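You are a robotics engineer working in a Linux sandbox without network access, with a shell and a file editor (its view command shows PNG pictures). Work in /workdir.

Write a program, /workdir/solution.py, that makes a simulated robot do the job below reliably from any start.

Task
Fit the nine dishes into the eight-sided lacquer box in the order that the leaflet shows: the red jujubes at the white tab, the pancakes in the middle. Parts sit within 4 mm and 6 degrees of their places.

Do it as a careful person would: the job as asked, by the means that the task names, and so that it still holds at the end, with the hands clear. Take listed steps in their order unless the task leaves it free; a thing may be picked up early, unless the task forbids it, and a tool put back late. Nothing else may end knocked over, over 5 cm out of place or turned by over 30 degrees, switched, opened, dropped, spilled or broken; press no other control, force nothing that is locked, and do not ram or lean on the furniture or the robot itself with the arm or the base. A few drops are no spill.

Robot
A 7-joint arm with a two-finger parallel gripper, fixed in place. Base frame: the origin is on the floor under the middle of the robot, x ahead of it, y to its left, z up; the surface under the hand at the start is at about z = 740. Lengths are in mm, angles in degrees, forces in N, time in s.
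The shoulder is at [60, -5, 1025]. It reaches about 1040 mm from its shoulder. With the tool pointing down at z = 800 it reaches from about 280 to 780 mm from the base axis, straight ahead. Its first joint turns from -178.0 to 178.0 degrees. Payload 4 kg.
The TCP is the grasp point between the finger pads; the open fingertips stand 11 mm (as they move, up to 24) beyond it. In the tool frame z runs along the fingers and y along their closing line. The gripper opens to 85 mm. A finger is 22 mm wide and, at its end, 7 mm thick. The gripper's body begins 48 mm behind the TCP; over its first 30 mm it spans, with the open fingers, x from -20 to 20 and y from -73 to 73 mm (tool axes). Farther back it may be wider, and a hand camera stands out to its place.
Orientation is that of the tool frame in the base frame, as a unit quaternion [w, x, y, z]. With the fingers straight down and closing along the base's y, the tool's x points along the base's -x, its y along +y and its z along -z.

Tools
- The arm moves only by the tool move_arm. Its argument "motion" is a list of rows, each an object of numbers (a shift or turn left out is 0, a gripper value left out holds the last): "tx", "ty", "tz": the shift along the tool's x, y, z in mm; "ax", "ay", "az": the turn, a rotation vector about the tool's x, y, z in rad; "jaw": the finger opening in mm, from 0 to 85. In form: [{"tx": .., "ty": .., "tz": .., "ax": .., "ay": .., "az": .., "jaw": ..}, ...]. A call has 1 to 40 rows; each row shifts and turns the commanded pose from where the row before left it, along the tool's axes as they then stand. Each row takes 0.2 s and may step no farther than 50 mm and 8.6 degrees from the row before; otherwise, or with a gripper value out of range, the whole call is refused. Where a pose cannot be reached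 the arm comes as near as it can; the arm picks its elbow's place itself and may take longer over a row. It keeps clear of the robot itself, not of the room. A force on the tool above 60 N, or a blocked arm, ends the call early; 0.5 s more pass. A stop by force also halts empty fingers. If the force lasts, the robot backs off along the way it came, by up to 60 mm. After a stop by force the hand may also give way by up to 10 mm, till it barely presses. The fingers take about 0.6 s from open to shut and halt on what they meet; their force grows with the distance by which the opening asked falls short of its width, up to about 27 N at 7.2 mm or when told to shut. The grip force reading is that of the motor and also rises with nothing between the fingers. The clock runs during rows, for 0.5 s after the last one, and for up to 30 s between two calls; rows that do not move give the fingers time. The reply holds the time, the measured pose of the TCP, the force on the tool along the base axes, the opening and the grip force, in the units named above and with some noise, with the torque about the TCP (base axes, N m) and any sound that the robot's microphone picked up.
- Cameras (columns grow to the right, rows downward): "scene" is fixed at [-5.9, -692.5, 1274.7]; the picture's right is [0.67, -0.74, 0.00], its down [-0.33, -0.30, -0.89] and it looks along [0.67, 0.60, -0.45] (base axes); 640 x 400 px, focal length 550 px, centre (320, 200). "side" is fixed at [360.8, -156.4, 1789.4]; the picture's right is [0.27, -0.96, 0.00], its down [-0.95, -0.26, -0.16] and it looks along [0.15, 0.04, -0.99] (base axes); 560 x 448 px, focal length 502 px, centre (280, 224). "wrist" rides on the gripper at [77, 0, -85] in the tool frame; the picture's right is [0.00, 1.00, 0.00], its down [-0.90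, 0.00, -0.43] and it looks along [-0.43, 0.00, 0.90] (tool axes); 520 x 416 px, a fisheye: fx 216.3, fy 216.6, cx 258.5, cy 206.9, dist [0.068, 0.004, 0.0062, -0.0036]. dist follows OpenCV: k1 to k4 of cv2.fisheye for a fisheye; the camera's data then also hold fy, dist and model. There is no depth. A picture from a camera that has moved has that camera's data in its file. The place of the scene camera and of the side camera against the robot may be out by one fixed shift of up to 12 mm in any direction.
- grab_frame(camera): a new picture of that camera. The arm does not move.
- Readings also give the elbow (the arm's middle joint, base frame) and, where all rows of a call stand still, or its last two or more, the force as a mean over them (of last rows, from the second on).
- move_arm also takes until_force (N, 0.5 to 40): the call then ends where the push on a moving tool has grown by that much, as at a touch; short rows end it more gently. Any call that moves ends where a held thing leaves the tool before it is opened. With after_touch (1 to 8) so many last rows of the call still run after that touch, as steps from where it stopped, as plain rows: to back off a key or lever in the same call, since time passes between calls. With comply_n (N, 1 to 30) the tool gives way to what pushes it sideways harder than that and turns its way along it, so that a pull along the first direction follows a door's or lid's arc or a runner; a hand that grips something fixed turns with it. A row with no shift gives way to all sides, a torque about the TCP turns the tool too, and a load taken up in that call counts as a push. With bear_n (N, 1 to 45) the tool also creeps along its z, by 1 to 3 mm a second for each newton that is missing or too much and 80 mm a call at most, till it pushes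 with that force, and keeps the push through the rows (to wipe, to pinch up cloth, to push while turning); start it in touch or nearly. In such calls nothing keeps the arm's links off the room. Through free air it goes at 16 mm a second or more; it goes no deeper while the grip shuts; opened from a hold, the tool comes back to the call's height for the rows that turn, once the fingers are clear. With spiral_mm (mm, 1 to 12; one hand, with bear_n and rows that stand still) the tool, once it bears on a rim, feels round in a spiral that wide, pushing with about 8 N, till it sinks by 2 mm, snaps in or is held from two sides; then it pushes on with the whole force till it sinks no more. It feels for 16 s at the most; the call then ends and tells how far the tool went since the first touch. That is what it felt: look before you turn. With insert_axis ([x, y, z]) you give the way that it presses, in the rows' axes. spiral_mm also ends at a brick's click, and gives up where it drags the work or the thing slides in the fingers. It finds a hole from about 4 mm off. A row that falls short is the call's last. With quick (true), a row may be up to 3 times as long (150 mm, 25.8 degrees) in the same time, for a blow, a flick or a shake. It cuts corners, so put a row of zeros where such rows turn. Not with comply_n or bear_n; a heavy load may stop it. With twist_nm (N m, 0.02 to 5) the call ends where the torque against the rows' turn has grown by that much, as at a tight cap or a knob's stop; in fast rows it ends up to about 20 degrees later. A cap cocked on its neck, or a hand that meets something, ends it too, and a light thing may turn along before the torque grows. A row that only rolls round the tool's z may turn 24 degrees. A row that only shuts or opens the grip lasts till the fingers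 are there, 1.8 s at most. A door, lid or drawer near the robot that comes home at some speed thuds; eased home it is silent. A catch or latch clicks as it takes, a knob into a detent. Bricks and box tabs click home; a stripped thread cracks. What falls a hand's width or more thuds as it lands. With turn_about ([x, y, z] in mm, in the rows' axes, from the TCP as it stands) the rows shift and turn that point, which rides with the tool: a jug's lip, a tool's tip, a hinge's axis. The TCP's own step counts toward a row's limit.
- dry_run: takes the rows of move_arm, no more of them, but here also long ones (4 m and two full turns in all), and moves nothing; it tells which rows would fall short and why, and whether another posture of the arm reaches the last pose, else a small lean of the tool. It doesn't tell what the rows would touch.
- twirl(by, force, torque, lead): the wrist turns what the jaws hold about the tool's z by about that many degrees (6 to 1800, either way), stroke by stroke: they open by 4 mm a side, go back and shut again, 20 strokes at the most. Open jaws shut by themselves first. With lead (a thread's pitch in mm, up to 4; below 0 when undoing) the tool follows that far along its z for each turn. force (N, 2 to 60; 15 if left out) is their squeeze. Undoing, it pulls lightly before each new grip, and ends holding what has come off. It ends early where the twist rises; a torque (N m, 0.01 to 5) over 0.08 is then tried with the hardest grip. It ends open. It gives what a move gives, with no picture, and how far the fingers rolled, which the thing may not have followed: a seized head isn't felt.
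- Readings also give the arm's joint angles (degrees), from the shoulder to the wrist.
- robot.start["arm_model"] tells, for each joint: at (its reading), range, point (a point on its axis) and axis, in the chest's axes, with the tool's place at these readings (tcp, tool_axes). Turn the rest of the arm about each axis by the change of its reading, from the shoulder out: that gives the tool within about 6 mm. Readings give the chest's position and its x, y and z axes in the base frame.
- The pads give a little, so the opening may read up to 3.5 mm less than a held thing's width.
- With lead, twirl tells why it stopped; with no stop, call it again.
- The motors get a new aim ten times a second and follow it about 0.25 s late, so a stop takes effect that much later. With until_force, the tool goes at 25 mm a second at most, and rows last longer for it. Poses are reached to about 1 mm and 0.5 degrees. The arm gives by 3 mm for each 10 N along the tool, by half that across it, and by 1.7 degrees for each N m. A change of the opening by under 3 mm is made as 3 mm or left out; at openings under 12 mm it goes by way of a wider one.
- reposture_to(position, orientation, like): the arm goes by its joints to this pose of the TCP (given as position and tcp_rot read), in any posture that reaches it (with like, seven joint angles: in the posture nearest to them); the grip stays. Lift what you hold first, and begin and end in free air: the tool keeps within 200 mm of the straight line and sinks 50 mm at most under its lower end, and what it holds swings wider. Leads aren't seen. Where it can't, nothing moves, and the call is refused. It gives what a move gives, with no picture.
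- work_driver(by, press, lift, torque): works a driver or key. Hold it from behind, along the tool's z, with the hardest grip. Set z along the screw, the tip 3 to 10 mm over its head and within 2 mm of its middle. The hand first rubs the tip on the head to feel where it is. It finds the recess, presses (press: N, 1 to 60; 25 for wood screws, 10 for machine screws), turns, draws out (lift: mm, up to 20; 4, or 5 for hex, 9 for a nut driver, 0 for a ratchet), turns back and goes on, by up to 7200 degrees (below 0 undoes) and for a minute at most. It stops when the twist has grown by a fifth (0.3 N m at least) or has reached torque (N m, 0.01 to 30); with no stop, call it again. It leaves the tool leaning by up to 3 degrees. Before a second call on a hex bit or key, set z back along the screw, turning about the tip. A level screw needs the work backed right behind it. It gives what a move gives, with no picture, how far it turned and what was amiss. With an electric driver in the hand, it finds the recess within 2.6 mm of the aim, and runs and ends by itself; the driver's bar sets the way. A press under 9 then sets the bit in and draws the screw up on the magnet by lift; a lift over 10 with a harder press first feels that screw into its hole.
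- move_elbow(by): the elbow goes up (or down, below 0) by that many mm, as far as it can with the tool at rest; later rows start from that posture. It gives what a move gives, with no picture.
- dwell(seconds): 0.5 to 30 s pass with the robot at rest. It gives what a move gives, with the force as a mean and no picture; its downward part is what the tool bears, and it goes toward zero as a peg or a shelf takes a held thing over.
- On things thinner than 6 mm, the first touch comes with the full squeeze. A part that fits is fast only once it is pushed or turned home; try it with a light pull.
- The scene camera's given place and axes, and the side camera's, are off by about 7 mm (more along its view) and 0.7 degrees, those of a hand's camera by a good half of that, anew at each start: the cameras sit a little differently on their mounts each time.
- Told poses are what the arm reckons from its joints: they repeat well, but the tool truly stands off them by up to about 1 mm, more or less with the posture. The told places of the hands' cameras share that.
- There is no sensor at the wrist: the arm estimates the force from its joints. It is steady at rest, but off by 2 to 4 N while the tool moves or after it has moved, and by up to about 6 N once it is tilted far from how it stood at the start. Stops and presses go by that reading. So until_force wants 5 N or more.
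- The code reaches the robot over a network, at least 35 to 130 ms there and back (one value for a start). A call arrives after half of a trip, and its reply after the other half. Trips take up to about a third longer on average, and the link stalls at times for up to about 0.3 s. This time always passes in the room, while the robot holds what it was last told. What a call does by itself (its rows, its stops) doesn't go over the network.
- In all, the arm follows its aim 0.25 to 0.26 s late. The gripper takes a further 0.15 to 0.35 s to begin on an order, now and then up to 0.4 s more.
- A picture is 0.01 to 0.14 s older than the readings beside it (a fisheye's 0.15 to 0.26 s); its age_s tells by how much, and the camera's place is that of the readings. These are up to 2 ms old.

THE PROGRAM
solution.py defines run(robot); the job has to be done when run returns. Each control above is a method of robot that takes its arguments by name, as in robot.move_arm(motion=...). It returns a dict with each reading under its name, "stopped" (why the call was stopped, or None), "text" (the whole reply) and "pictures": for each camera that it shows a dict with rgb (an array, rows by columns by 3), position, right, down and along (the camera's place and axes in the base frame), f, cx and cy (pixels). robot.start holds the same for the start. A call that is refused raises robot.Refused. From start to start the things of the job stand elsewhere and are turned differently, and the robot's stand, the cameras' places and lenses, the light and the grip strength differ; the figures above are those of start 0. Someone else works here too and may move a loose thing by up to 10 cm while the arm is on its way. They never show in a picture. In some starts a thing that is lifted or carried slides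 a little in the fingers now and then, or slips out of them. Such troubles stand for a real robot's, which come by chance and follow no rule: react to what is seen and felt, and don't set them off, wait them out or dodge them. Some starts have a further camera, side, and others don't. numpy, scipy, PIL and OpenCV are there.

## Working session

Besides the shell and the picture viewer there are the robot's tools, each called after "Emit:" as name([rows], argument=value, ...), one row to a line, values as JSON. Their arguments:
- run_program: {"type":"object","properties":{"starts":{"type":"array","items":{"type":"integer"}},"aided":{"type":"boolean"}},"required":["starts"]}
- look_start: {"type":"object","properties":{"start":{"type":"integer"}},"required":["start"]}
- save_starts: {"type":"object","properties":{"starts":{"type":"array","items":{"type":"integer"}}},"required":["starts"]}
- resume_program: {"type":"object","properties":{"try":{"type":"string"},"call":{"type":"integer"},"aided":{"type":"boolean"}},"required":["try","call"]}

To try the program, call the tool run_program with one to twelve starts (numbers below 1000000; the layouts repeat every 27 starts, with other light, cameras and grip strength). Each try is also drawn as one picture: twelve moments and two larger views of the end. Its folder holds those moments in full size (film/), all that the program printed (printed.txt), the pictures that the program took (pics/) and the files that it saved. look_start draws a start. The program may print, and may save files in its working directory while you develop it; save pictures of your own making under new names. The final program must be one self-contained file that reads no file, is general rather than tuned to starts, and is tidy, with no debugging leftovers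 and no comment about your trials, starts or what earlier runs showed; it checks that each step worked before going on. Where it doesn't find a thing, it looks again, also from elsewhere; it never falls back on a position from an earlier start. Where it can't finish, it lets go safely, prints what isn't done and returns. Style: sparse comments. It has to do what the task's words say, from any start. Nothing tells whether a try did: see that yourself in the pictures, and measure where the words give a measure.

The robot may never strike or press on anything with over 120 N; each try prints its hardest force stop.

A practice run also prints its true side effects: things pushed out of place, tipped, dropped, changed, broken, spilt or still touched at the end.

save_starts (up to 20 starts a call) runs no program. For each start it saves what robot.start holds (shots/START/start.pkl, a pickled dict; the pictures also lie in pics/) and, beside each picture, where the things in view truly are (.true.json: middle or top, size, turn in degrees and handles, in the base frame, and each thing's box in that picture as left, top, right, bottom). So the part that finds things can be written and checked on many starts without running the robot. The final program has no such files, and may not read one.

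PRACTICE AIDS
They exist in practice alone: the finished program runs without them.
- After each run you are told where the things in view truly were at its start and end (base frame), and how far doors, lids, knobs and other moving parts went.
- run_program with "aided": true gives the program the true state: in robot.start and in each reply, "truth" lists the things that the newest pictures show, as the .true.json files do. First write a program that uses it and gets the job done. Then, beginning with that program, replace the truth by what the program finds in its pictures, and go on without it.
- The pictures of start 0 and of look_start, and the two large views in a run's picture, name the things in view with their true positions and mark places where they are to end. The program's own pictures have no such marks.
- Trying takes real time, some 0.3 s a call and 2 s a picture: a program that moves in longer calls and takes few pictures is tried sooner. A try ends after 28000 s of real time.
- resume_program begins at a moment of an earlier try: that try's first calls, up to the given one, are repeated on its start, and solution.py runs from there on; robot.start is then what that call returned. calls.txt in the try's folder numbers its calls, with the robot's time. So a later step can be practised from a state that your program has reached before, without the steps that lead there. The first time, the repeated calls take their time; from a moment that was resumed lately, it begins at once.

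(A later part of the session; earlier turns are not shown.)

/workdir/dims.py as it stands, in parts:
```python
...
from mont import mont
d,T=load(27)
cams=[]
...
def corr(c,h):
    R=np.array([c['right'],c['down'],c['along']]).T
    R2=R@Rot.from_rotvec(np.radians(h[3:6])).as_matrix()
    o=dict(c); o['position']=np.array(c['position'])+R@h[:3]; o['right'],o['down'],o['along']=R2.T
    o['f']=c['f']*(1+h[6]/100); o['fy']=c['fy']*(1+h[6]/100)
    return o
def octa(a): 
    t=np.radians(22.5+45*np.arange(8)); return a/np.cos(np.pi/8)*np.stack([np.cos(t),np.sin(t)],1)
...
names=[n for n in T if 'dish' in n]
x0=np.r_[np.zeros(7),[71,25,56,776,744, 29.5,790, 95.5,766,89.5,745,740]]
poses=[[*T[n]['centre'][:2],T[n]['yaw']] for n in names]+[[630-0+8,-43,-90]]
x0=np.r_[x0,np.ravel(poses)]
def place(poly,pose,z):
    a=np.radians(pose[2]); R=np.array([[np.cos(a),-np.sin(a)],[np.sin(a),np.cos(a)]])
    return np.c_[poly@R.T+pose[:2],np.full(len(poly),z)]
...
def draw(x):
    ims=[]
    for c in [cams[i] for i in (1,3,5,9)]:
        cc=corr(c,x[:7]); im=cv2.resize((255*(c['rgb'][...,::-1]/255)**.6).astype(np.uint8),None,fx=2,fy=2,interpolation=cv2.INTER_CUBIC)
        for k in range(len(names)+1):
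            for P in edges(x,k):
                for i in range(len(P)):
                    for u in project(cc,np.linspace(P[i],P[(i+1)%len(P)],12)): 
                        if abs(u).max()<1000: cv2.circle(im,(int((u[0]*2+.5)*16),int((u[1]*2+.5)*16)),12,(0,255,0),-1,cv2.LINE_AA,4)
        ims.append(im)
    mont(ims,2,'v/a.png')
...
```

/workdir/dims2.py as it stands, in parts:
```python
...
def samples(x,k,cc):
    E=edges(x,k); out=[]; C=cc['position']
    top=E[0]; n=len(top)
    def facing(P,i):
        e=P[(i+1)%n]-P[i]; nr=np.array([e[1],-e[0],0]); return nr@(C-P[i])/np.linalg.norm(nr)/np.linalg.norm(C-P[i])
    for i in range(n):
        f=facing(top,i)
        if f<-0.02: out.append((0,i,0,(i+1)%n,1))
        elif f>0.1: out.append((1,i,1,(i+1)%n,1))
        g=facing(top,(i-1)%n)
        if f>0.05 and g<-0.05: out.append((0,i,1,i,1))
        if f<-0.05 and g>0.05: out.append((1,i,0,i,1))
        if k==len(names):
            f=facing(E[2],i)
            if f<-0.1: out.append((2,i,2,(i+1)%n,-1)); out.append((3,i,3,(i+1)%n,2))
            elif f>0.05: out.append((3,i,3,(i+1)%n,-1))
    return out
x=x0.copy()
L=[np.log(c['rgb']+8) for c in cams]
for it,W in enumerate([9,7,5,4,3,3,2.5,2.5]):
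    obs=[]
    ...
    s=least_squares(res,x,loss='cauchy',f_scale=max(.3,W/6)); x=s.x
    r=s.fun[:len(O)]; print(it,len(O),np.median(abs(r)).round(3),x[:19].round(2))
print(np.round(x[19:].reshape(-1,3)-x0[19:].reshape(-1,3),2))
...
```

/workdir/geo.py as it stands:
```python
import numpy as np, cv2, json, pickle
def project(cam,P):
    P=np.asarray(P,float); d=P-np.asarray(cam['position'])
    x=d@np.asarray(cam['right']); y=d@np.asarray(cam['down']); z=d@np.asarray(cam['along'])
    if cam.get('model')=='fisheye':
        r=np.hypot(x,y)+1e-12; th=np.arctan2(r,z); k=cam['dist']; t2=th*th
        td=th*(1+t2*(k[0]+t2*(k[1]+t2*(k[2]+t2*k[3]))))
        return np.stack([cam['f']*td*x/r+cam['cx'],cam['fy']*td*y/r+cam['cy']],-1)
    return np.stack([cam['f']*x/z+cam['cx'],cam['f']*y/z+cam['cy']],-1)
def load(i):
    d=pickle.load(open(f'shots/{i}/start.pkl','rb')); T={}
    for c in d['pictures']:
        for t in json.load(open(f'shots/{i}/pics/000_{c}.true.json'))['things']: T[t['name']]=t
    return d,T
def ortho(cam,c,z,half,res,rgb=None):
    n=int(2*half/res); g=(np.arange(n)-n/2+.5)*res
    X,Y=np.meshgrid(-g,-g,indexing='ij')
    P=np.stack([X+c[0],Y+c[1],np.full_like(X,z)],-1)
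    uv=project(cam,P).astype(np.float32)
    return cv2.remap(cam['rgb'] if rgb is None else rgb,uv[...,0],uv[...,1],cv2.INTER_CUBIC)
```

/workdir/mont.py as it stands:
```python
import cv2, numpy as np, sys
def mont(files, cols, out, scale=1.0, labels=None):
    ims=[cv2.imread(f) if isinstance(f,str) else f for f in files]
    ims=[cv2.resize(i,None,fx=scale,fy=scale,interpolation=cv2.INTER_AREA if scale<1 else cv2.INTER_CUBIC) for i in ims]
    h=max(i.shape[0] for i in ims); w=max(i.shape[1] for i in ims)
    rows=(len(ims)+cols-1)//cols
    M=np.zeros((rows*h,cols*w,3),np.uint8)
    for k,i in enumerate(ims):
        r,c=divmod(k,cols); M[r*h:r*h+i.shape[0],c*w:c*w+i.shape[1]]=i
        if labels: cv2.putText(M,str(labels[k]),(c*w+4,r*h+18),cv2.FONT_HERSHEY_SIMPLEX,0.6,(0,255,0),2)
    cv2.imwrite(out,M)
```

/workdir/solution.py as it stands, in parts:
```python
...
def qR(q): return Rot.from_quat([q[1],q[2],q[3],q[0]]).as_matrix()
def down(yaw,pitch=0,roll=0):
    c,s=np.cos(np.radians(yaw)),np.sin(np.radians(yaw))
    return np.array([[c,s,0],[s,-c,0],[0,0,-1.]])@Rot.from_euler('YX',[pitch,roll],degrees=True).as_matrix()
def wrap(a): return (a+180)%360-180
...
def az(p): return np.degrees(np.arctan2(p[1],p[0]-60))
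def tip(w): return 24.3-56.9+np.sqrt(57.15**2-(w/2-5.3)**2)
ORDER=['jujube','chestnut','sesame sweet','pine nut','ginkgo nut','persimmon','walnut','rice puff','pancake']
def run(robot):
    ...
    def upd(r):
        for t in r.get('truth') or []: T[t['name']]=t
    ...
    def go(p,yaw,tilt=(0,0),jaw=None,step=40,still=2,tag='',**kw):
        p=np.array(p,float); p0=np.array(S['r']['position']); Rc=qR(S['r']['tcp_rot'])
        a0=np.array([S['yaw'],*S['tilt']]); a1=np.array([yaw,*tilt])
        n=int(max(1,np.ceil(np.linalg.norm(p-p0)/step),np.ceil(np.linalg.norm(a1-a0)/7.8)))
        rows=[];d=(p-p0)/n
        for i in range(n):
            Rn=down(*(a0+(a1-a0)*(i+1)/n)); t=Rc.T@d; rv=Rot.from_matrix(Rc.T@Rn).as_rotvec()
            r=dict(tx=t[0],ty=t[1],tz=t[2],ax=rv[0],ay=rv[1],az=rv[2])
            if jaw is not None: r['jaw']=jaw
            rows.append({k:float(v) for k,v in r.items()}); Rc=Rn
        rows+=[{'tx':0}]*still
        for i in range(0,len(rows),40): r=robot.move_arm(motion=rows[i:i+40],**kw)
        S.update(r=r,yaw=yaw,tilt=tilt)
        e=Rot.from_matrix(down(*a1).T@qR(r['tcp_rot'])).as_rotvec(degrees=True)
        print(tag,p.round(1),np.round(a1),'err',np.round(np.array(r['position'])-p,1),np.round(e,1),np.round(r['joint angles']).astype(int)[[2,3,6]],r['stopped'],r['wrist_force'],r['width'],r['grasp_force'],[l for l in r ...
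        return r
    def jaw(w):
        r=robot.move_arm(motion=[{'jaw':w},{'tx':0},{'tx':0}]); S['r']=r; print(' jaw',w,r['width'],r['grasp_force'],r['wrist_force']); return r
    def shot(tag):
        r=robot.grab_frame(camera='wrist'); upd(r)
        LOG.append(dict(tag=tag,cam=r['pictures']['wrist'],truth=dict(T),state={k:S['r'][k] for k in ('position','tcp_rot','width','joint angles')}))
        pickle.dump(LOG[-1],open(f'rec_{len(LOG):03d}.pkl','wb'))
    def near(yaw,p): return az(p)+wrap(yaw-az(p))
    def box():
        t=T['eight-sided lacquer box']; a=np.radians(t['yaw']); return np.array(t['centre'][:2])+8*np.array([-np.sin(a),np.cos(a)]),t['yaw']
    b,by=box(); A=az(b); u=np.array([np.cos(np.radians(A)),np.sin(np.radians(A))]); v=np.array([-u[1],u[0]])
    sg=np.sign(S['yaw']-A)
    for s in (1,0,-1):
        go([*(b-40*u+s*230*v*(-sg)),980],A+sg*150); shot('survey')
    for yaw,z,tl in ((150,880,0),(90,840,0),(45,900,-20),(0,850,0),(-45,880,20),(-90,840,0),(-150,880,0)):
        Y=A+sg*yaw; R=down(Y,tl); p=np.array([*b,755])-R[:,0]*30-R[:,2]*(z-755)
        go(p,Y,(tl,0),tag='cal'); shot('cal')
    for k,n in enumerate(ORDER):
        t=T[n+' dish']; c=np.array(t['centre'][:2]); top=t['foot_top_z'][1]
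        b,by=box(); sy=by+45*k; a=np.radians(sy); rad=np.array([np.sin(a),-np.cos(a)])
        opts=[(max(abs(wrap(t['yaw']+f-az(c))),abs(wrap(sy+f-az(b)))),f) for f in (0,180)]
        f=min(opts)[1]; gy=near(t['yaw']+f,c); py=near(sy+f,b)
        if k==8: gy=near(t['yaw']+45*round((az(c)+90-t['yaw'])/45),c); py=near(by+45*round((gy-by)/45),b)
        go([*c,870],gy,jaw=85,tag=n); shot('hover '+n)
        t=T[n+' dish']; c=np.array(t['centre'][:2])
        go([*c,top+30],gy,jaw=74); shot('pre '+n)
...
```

View /workdir/v/a.png

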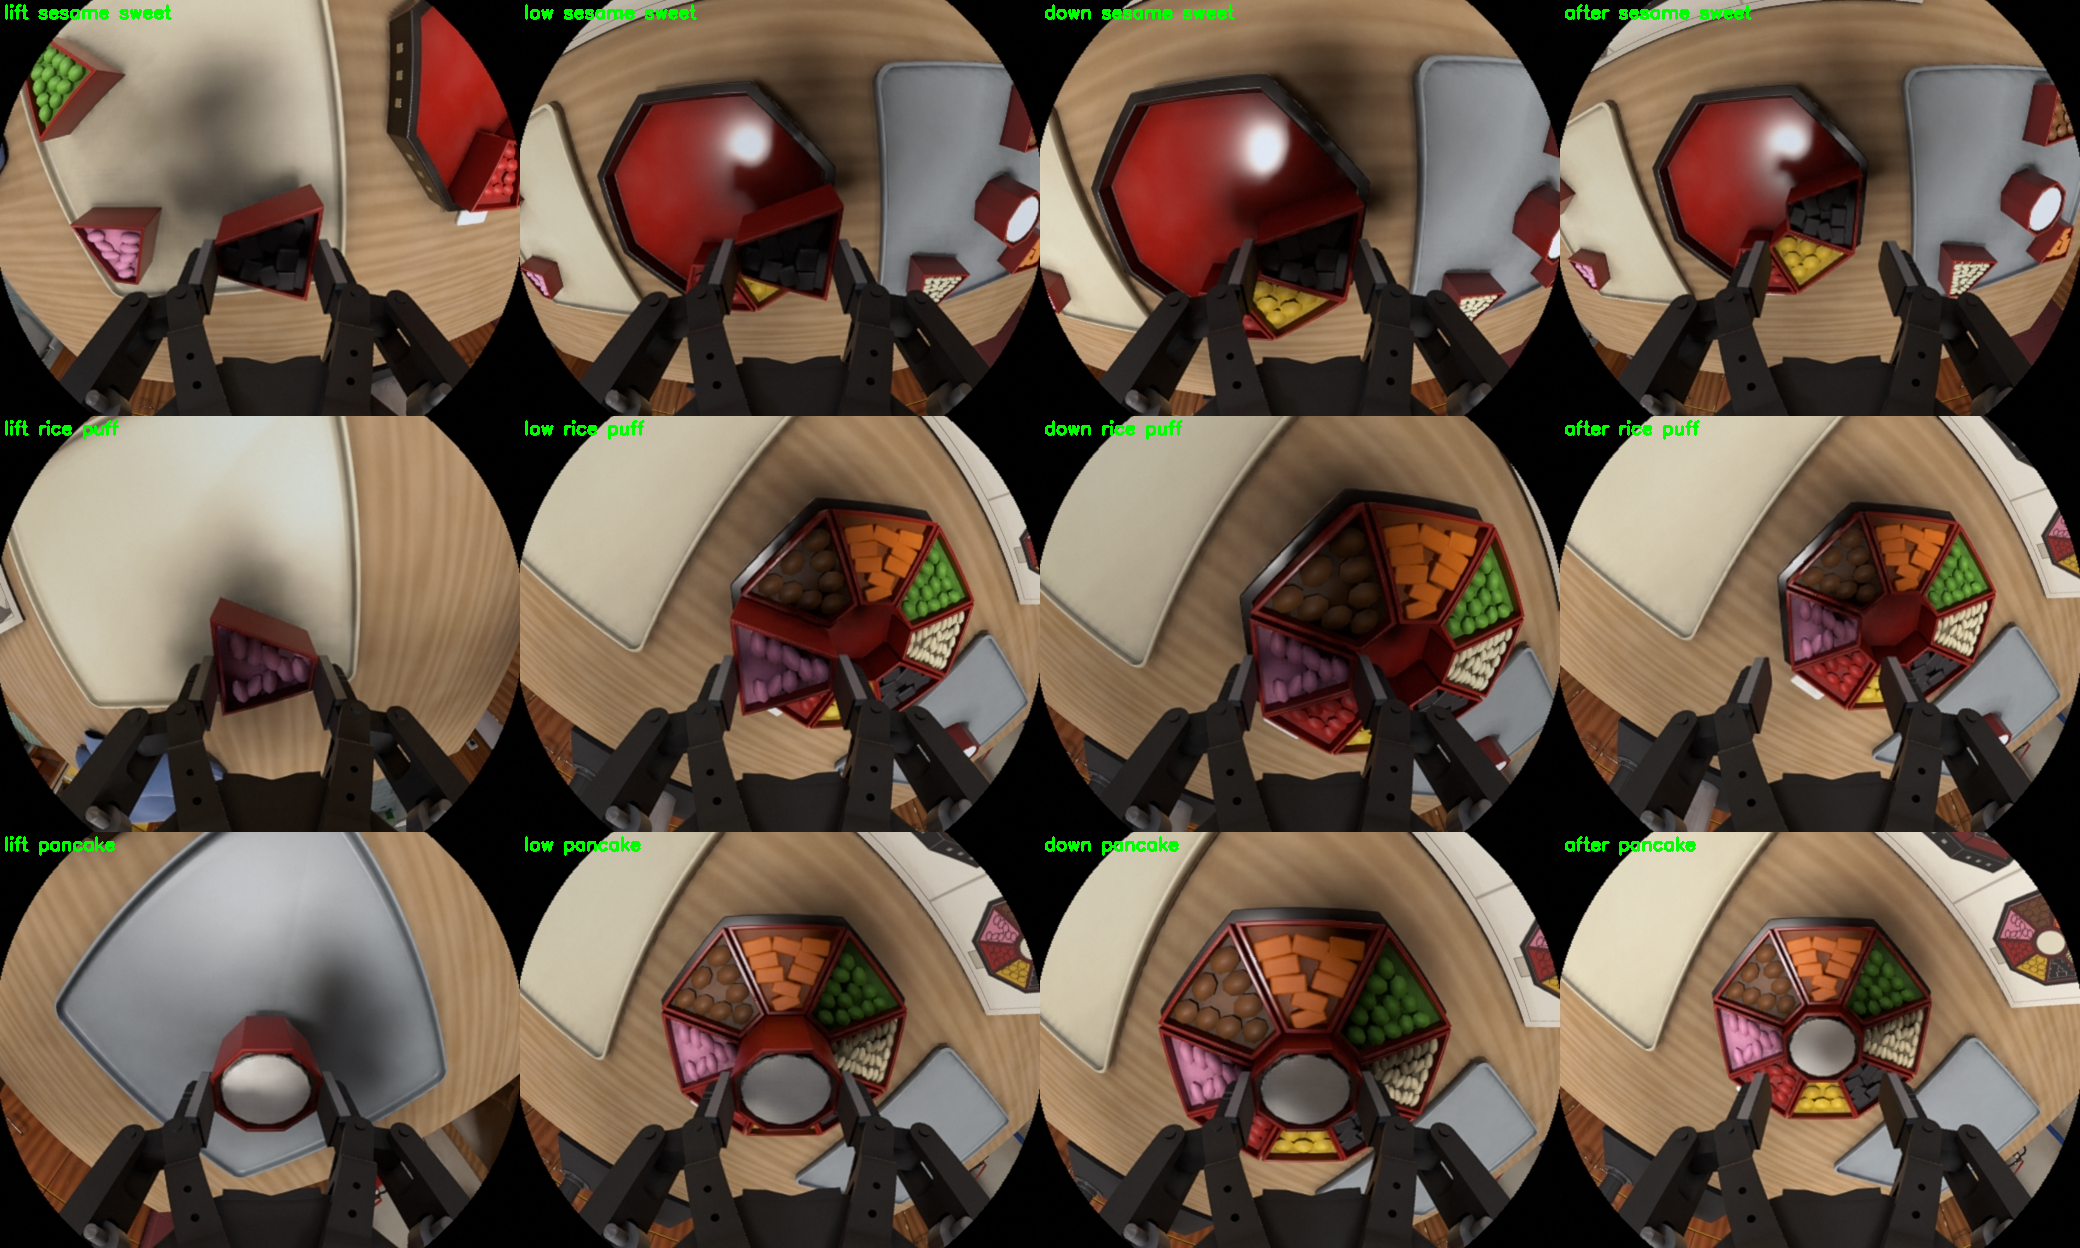

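```bash
cd /workdir; python3 - <<'E'
import re
s=open('dims.py').read()
s=s.replace("d,T=load(27)","import pickle\nRR=[pickle.load(open(f,'rb')) for f in sorted(glob.glob('runs/005_start25/rec_*.pkl'))]\nd,T=load(25)")
s=re.sub(r"for n in \[4,6.*?cams.append\(c\)","for r in RR[:13]:\n    c=dict(r['cam']); c['rgb']=c['rgb'].astype(float); cams.append(c)",s,flags=re.S)
s=s.replace("[[630-0+8,-43,-90]]","[[609.9,-2,-97]]").replace("89.5,745","89.5,752").replace("(1,3,5,9)","(4,5,6,11)")
open('dims.py','w').write(s)
s=open('dims2.py').read()
s=s.replace("out.append((2,i,2,(i+1)%n,-1)); out.append((3,i,3,(i+1)%n,2))","out.append((2,i,2,(i+1)%n,-1))").replace("x[:19].round(2)","x[:19].round(2).tolist()").replace("[9,7,5,4,3,3,2.5,2.5]","[7,5,4,3,2.5,2,2]")
open('dims2.py','w').write(s)
E
python3 dims2.py
```

```text
0 2494 0.205 [-4.24, -2.75, 2.7, -0.53, 0.13, -0.14, 0.06, 69.45, 24.56, 55.17, 774.68, 744.14, 28.63, 789.91, 95.36, 764.12, 86.98, 752.0, 740.0]
1 2486 0.195 [-4.29, -2.85, 2.87, -0.54, 0.13, -0.13, 0.02, 69.51, 24.17, 55.27, 774.6, 744.07, 28.72, 789.89, 95.42, 763.95, 86.96, 751.97, 740.0]
2 2478 0.189 [-4.29, -2.88, 2.95, -0.54, 0.13, -0.13, 0.02, 69.51, 24.18, 55.28, 774.5, 744.02, 28.91, 789.08, 95.44, 763.83, 86.92, 751.97, 740.0]
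3 2468 0.185 [-4.3, -2.93, 2.98, -0.54, 0.14, -0.13, 0.03, 69.51, 24.1, 55.28, 774.45, 743.99, 28.96, 788.82, 95.45, 763.77, 86.92, 751.9, 740.0]
4 2457 0.182 [-4.3, -2.9, 2.97, -0.54, 0.14, -0.13, 0.04, 69.52, 24.11, 55.28, 774.45, 743.98, 28.99, 788.77, 95.46, 763.77, 86.9, 751.94, 740.0]
5 2465 0.179 [-4.29, -2.89, 2.97, -0.54, 0.13, -0.13, 0.04, 69.54, 24.11, 55.27, 774.44, 743.98, 28.98, 788.8, 95.45, 763.78, 86.86, 752.02, 740.0]
6 2465 0.178 [-4.29, -2.89, 2.97, -0.54, 0.13, -0.13, 0.04, 69.54, 24.12, 55.27, 774.42, 743.98, 28.98, 788.79, 95.45, 763.78, 86.86, 752.02, 740.0]
[[-0.03 -0.02  0.24]
 [-1.37 -0.76 -0.03]
 [-1.04 -0.87 -0.02]
 [-0.32  0.03  0.64]
 [-1.74 -0.8  -0.08]
 [-0.26  0.03  0.83]
 [ 0.07 -0.12  0.46]
 [-1.09 -0.98  0.24]
 [-0.85  0.16 -0.13]
 [-0.85 -0.05  0.42]]
0 0.18;1 0.21;2 0.19;3 0.14;4 0.24;5 0.17;6 0.17;7 0.13;8 0.21;9 0.15;10 0.23;11 0.19;12 0.16;
```

```bash
cd /workdir; cat > dims3.py <<'E'
exec(open('dims2.py').read().replace('print(it','0 and print(it'))
# radial profiles of the box, rectified at chosen heights
pose=x[-3:]
ims=[]
for r,z in ((RR[4],766),(RR[4],752),(RR[-3],784),(RR[-2],784)):
    cc=corr(r['cam'],x[:7]); im=ortho(cc,pose[:2],z,110,0.22)[...,::-1]
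    im=np.ascontiguousarray((255*(im/255.)**.55).astype(np.uint8))
    for a in (88.5,95.5):
        P=place(octa(a),pose,z)[:,:2]-pose[:2]; uv=np.c_[500-P[:,1]/.22-.5,500-P[:,0]/.22-.5]
        for i in range(8):
            for t in (0,.1,.2,.5,.8,.9):
                u=uv[i]*(1-t)+uv[(i+1)%8]*t; cv2.circle(im,(int(u[0]*16),int(u[1]*16)),16,(0,255,0),-1,cv2.LINE_AA,4)
    ims.append(im)
mont(ims,2,'v/a.png')
E
python3 dims3.py >/dev/null
```

```text
(no output)
```

View /workdir/v/a.png

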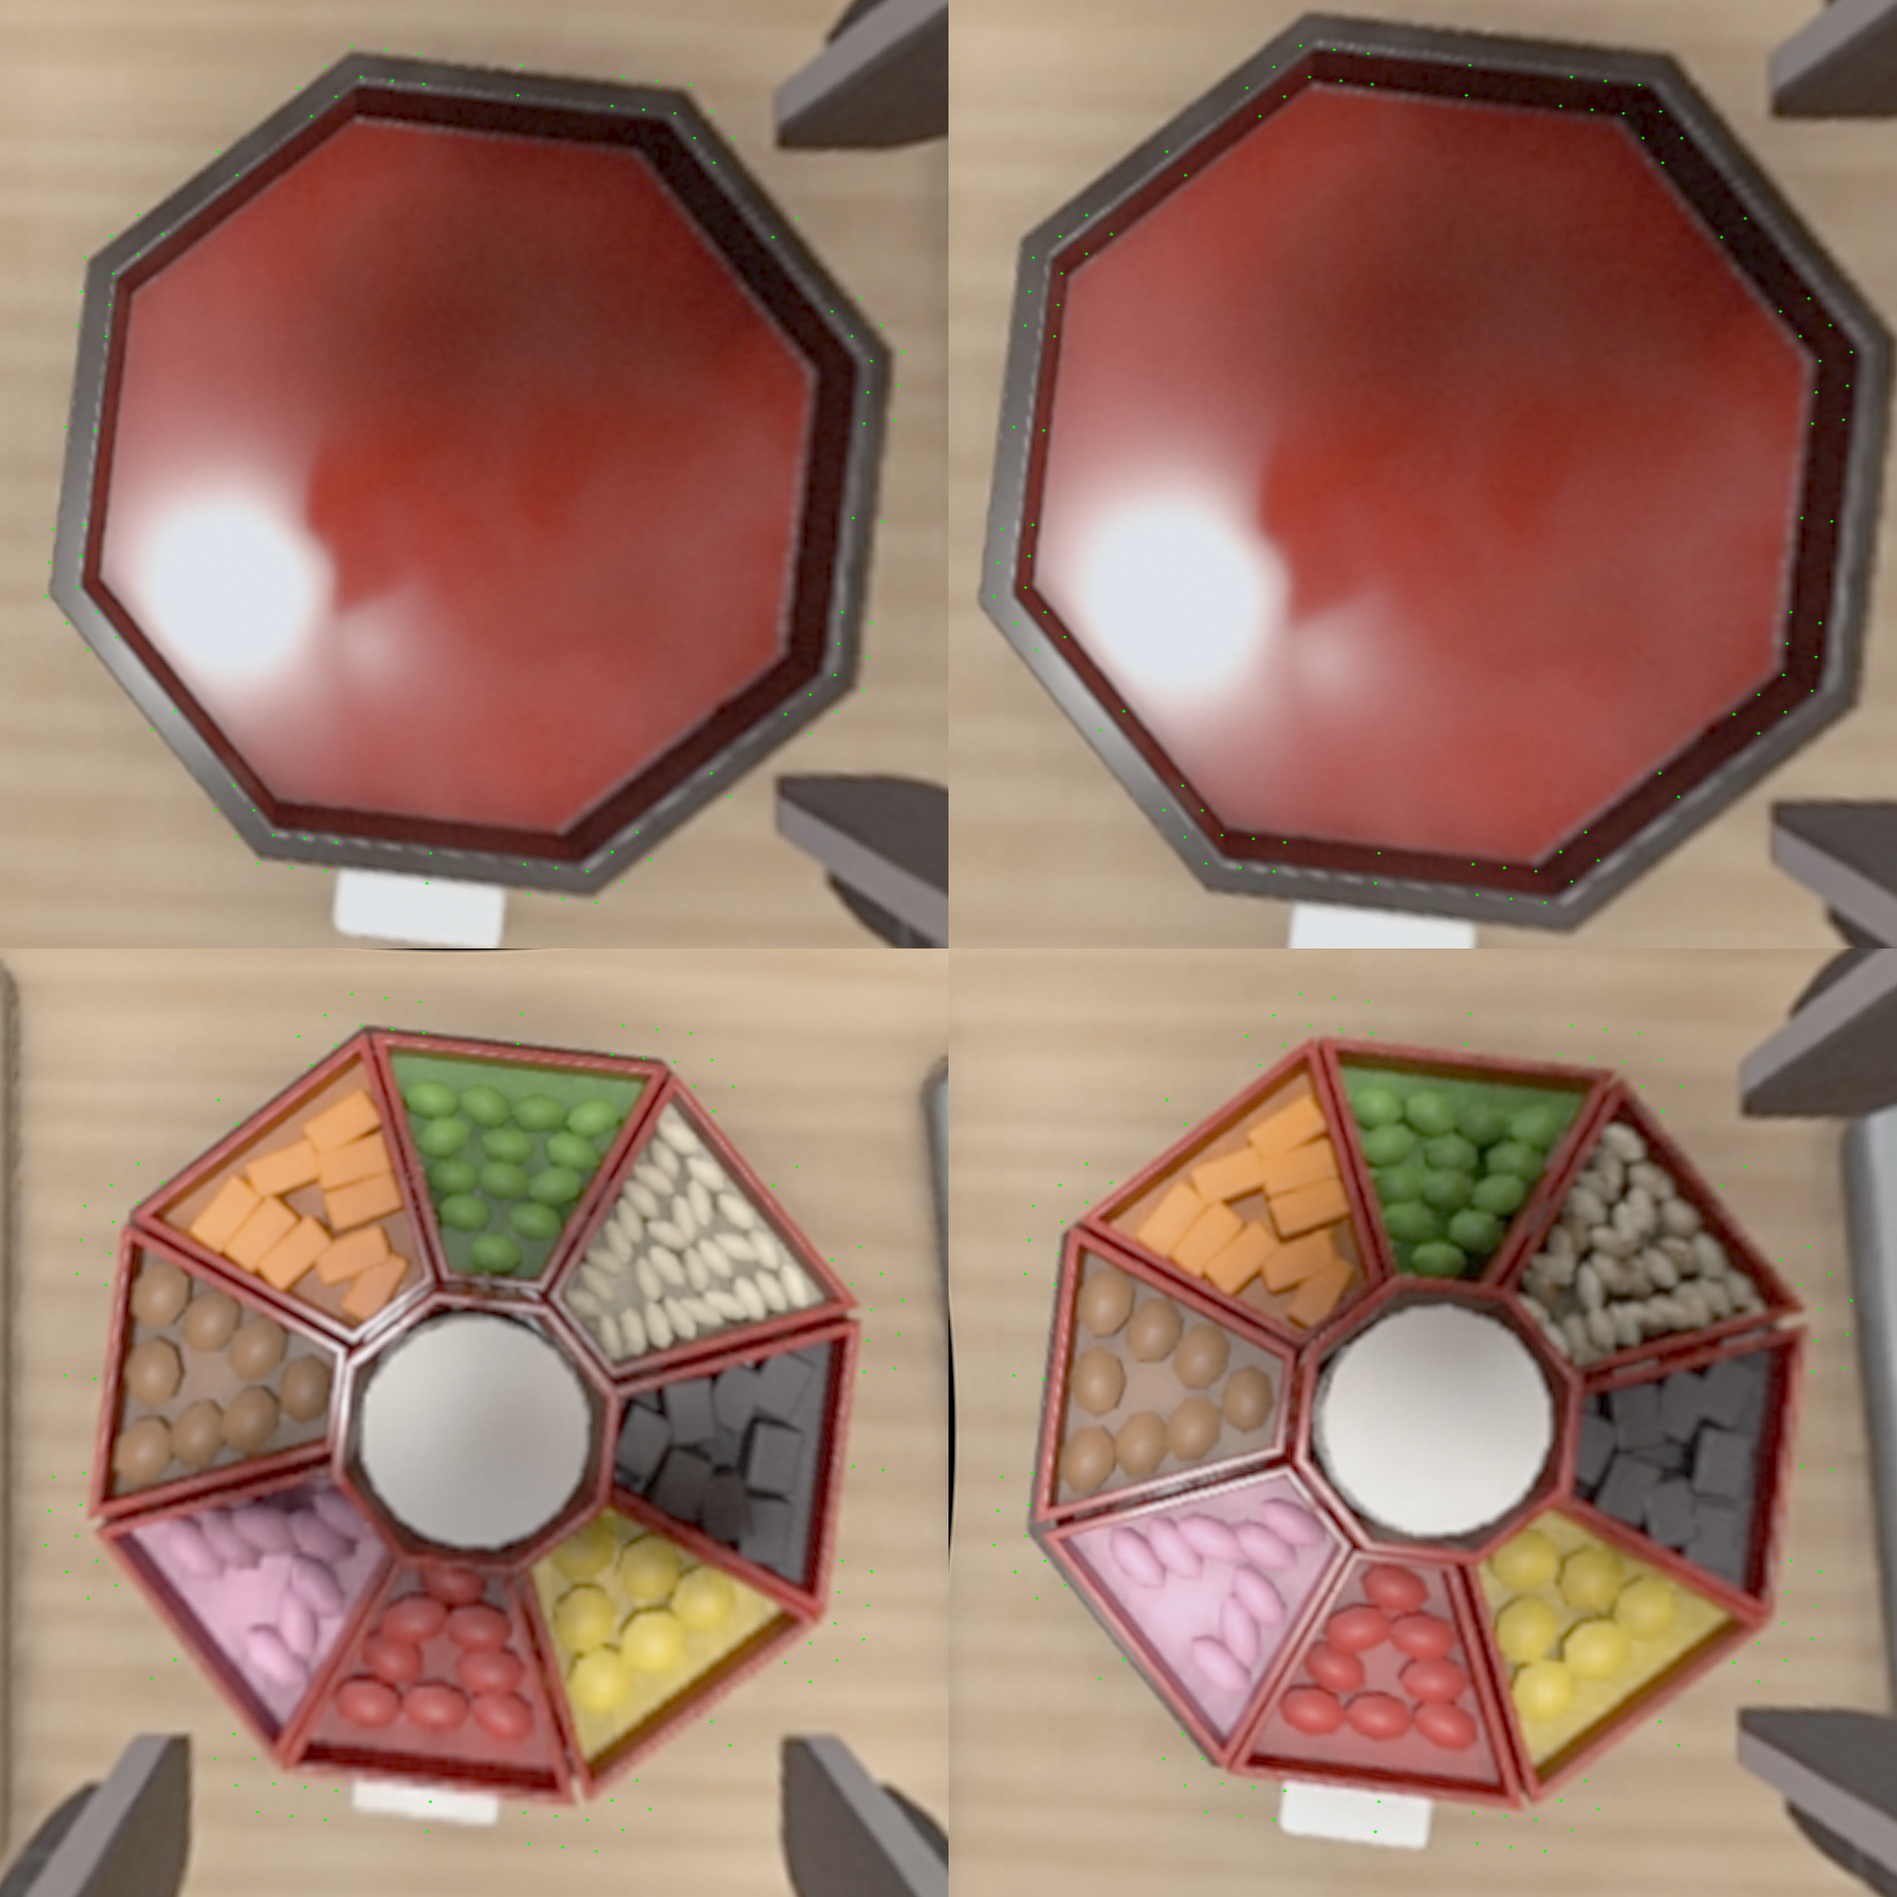

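```bash
cd /workdir; python3 - <<'E'
s=open('solution.py').read()
a=s.index("    for k,n in enumerate(ORDER):")
s=s[:a]+'''    def rel(n,tag):
        t=T[n+' dish']; d=qR(S['r']['tcp_rot']).T@(np.array(t['centre'])-S['r']['position'])
        print('   REL',n,tag,d.round(1),'tilt',t['tilt'],'yaw',t['yaw'],t['centre'],S['r']['width'],S['r']['time_s'])
    for k,n in enumerate(ORDER):
      for attempt in range(3):
        t=T[n+' dish']; c=np.array(t['centre'][:2]); top=t['foot_top_z'][1]
        if t['tilt']>5: print('TILTED',t); break
        b,by=box(); sy=by+45*k; a=np.radians(sy); rad=np.array([np.sin(a),-np.cos(a)])
        opts=[(max(abs(wrap(t['yaw']+f-az(c))),abs(wrap(sy+f-az(b)))),f) for f in (0,180)]
        f=min(opts)[1]; gy=near(t['yaw']+f,c); py=near(sy+f,b)
        if k==8: gy=near(t['yaw']+45*round((az(c)+90-t['yaw'])/45),c); py=near(by+45*round((gy-by)/45),b)
        go([*c,840],gy,jaw=74,tag=n); shot('hover '+n)
        if np.linalg.norm(np.array(T[n+' dish']['centre'][:2])-c)>3: print('MOVED',t,T[n+' dish']); continue
        depth=15 if k<8 else 12; w=56 if k<8 else 59
        zg=top-depth+tip(w); zp=(784 if k<8 else 798)-depth+tip(w)
        go([*c,zg],gy,step=15); rel(n,'at')
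        jaw(0); rel(n,'grip')
        go([*c,zg+20],gy,step=15); shot('lift '+n); rel(n,'lift')
        go([*c,zp+42],gy,step=20,still=0); rel(n,'up')
        q=b+rad*(59.5 if k<8 else 0)
        go([*q,zp+42],py,step=30); shot('over '+n); rel(n,'over')
        if S['r']['width']<40:
            print('LOST',S['r']['text']); go([*S['r']['position'][:2],920],S['yaw'],jaw=85); shot('lost '+n); rel(n,'lost'); continue
        b,by=box(); q=b+rad*(59.5 if k<8 else 0)
        go([*q,zp+36],py,step=15); rel(n,'low')
        go([*q,zp-3],py,step=4,until_force=8,tag='PLACE'); rel(n,'down')
        jaw(64)
        go([*q,zg+70],py,step=15); shot('after '+n); print('   END',T[n+' dish'], T['eight-sided lacquer box'])
        break
    Y=A; R=down(Y); go(np.array([*b,870])-R[:,0]*40,Y,jaw=85); shot('end')
'''
s=s.replace("S.update(r=r,yaw=yaw,tilt=tilt)","S.update(r=r,yaw=yaw,tilt=tilt); upd(r)").replace("S['r']=r; print(' jaw'","S['r']=r; upd(r); print(' jaw'")
s=s.replace("for i in range(0,len(rows),40): r=robot.move_arm(motion=rows[i:i+40],**kw)","for i in range(0,len(rows),40): r=robot.move_arm(motion=rows[i:i+40],**kw)")
s+="    print('BYE')\n"
open('solution.py','w').write(s)
E
```

```text
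(no output)
```

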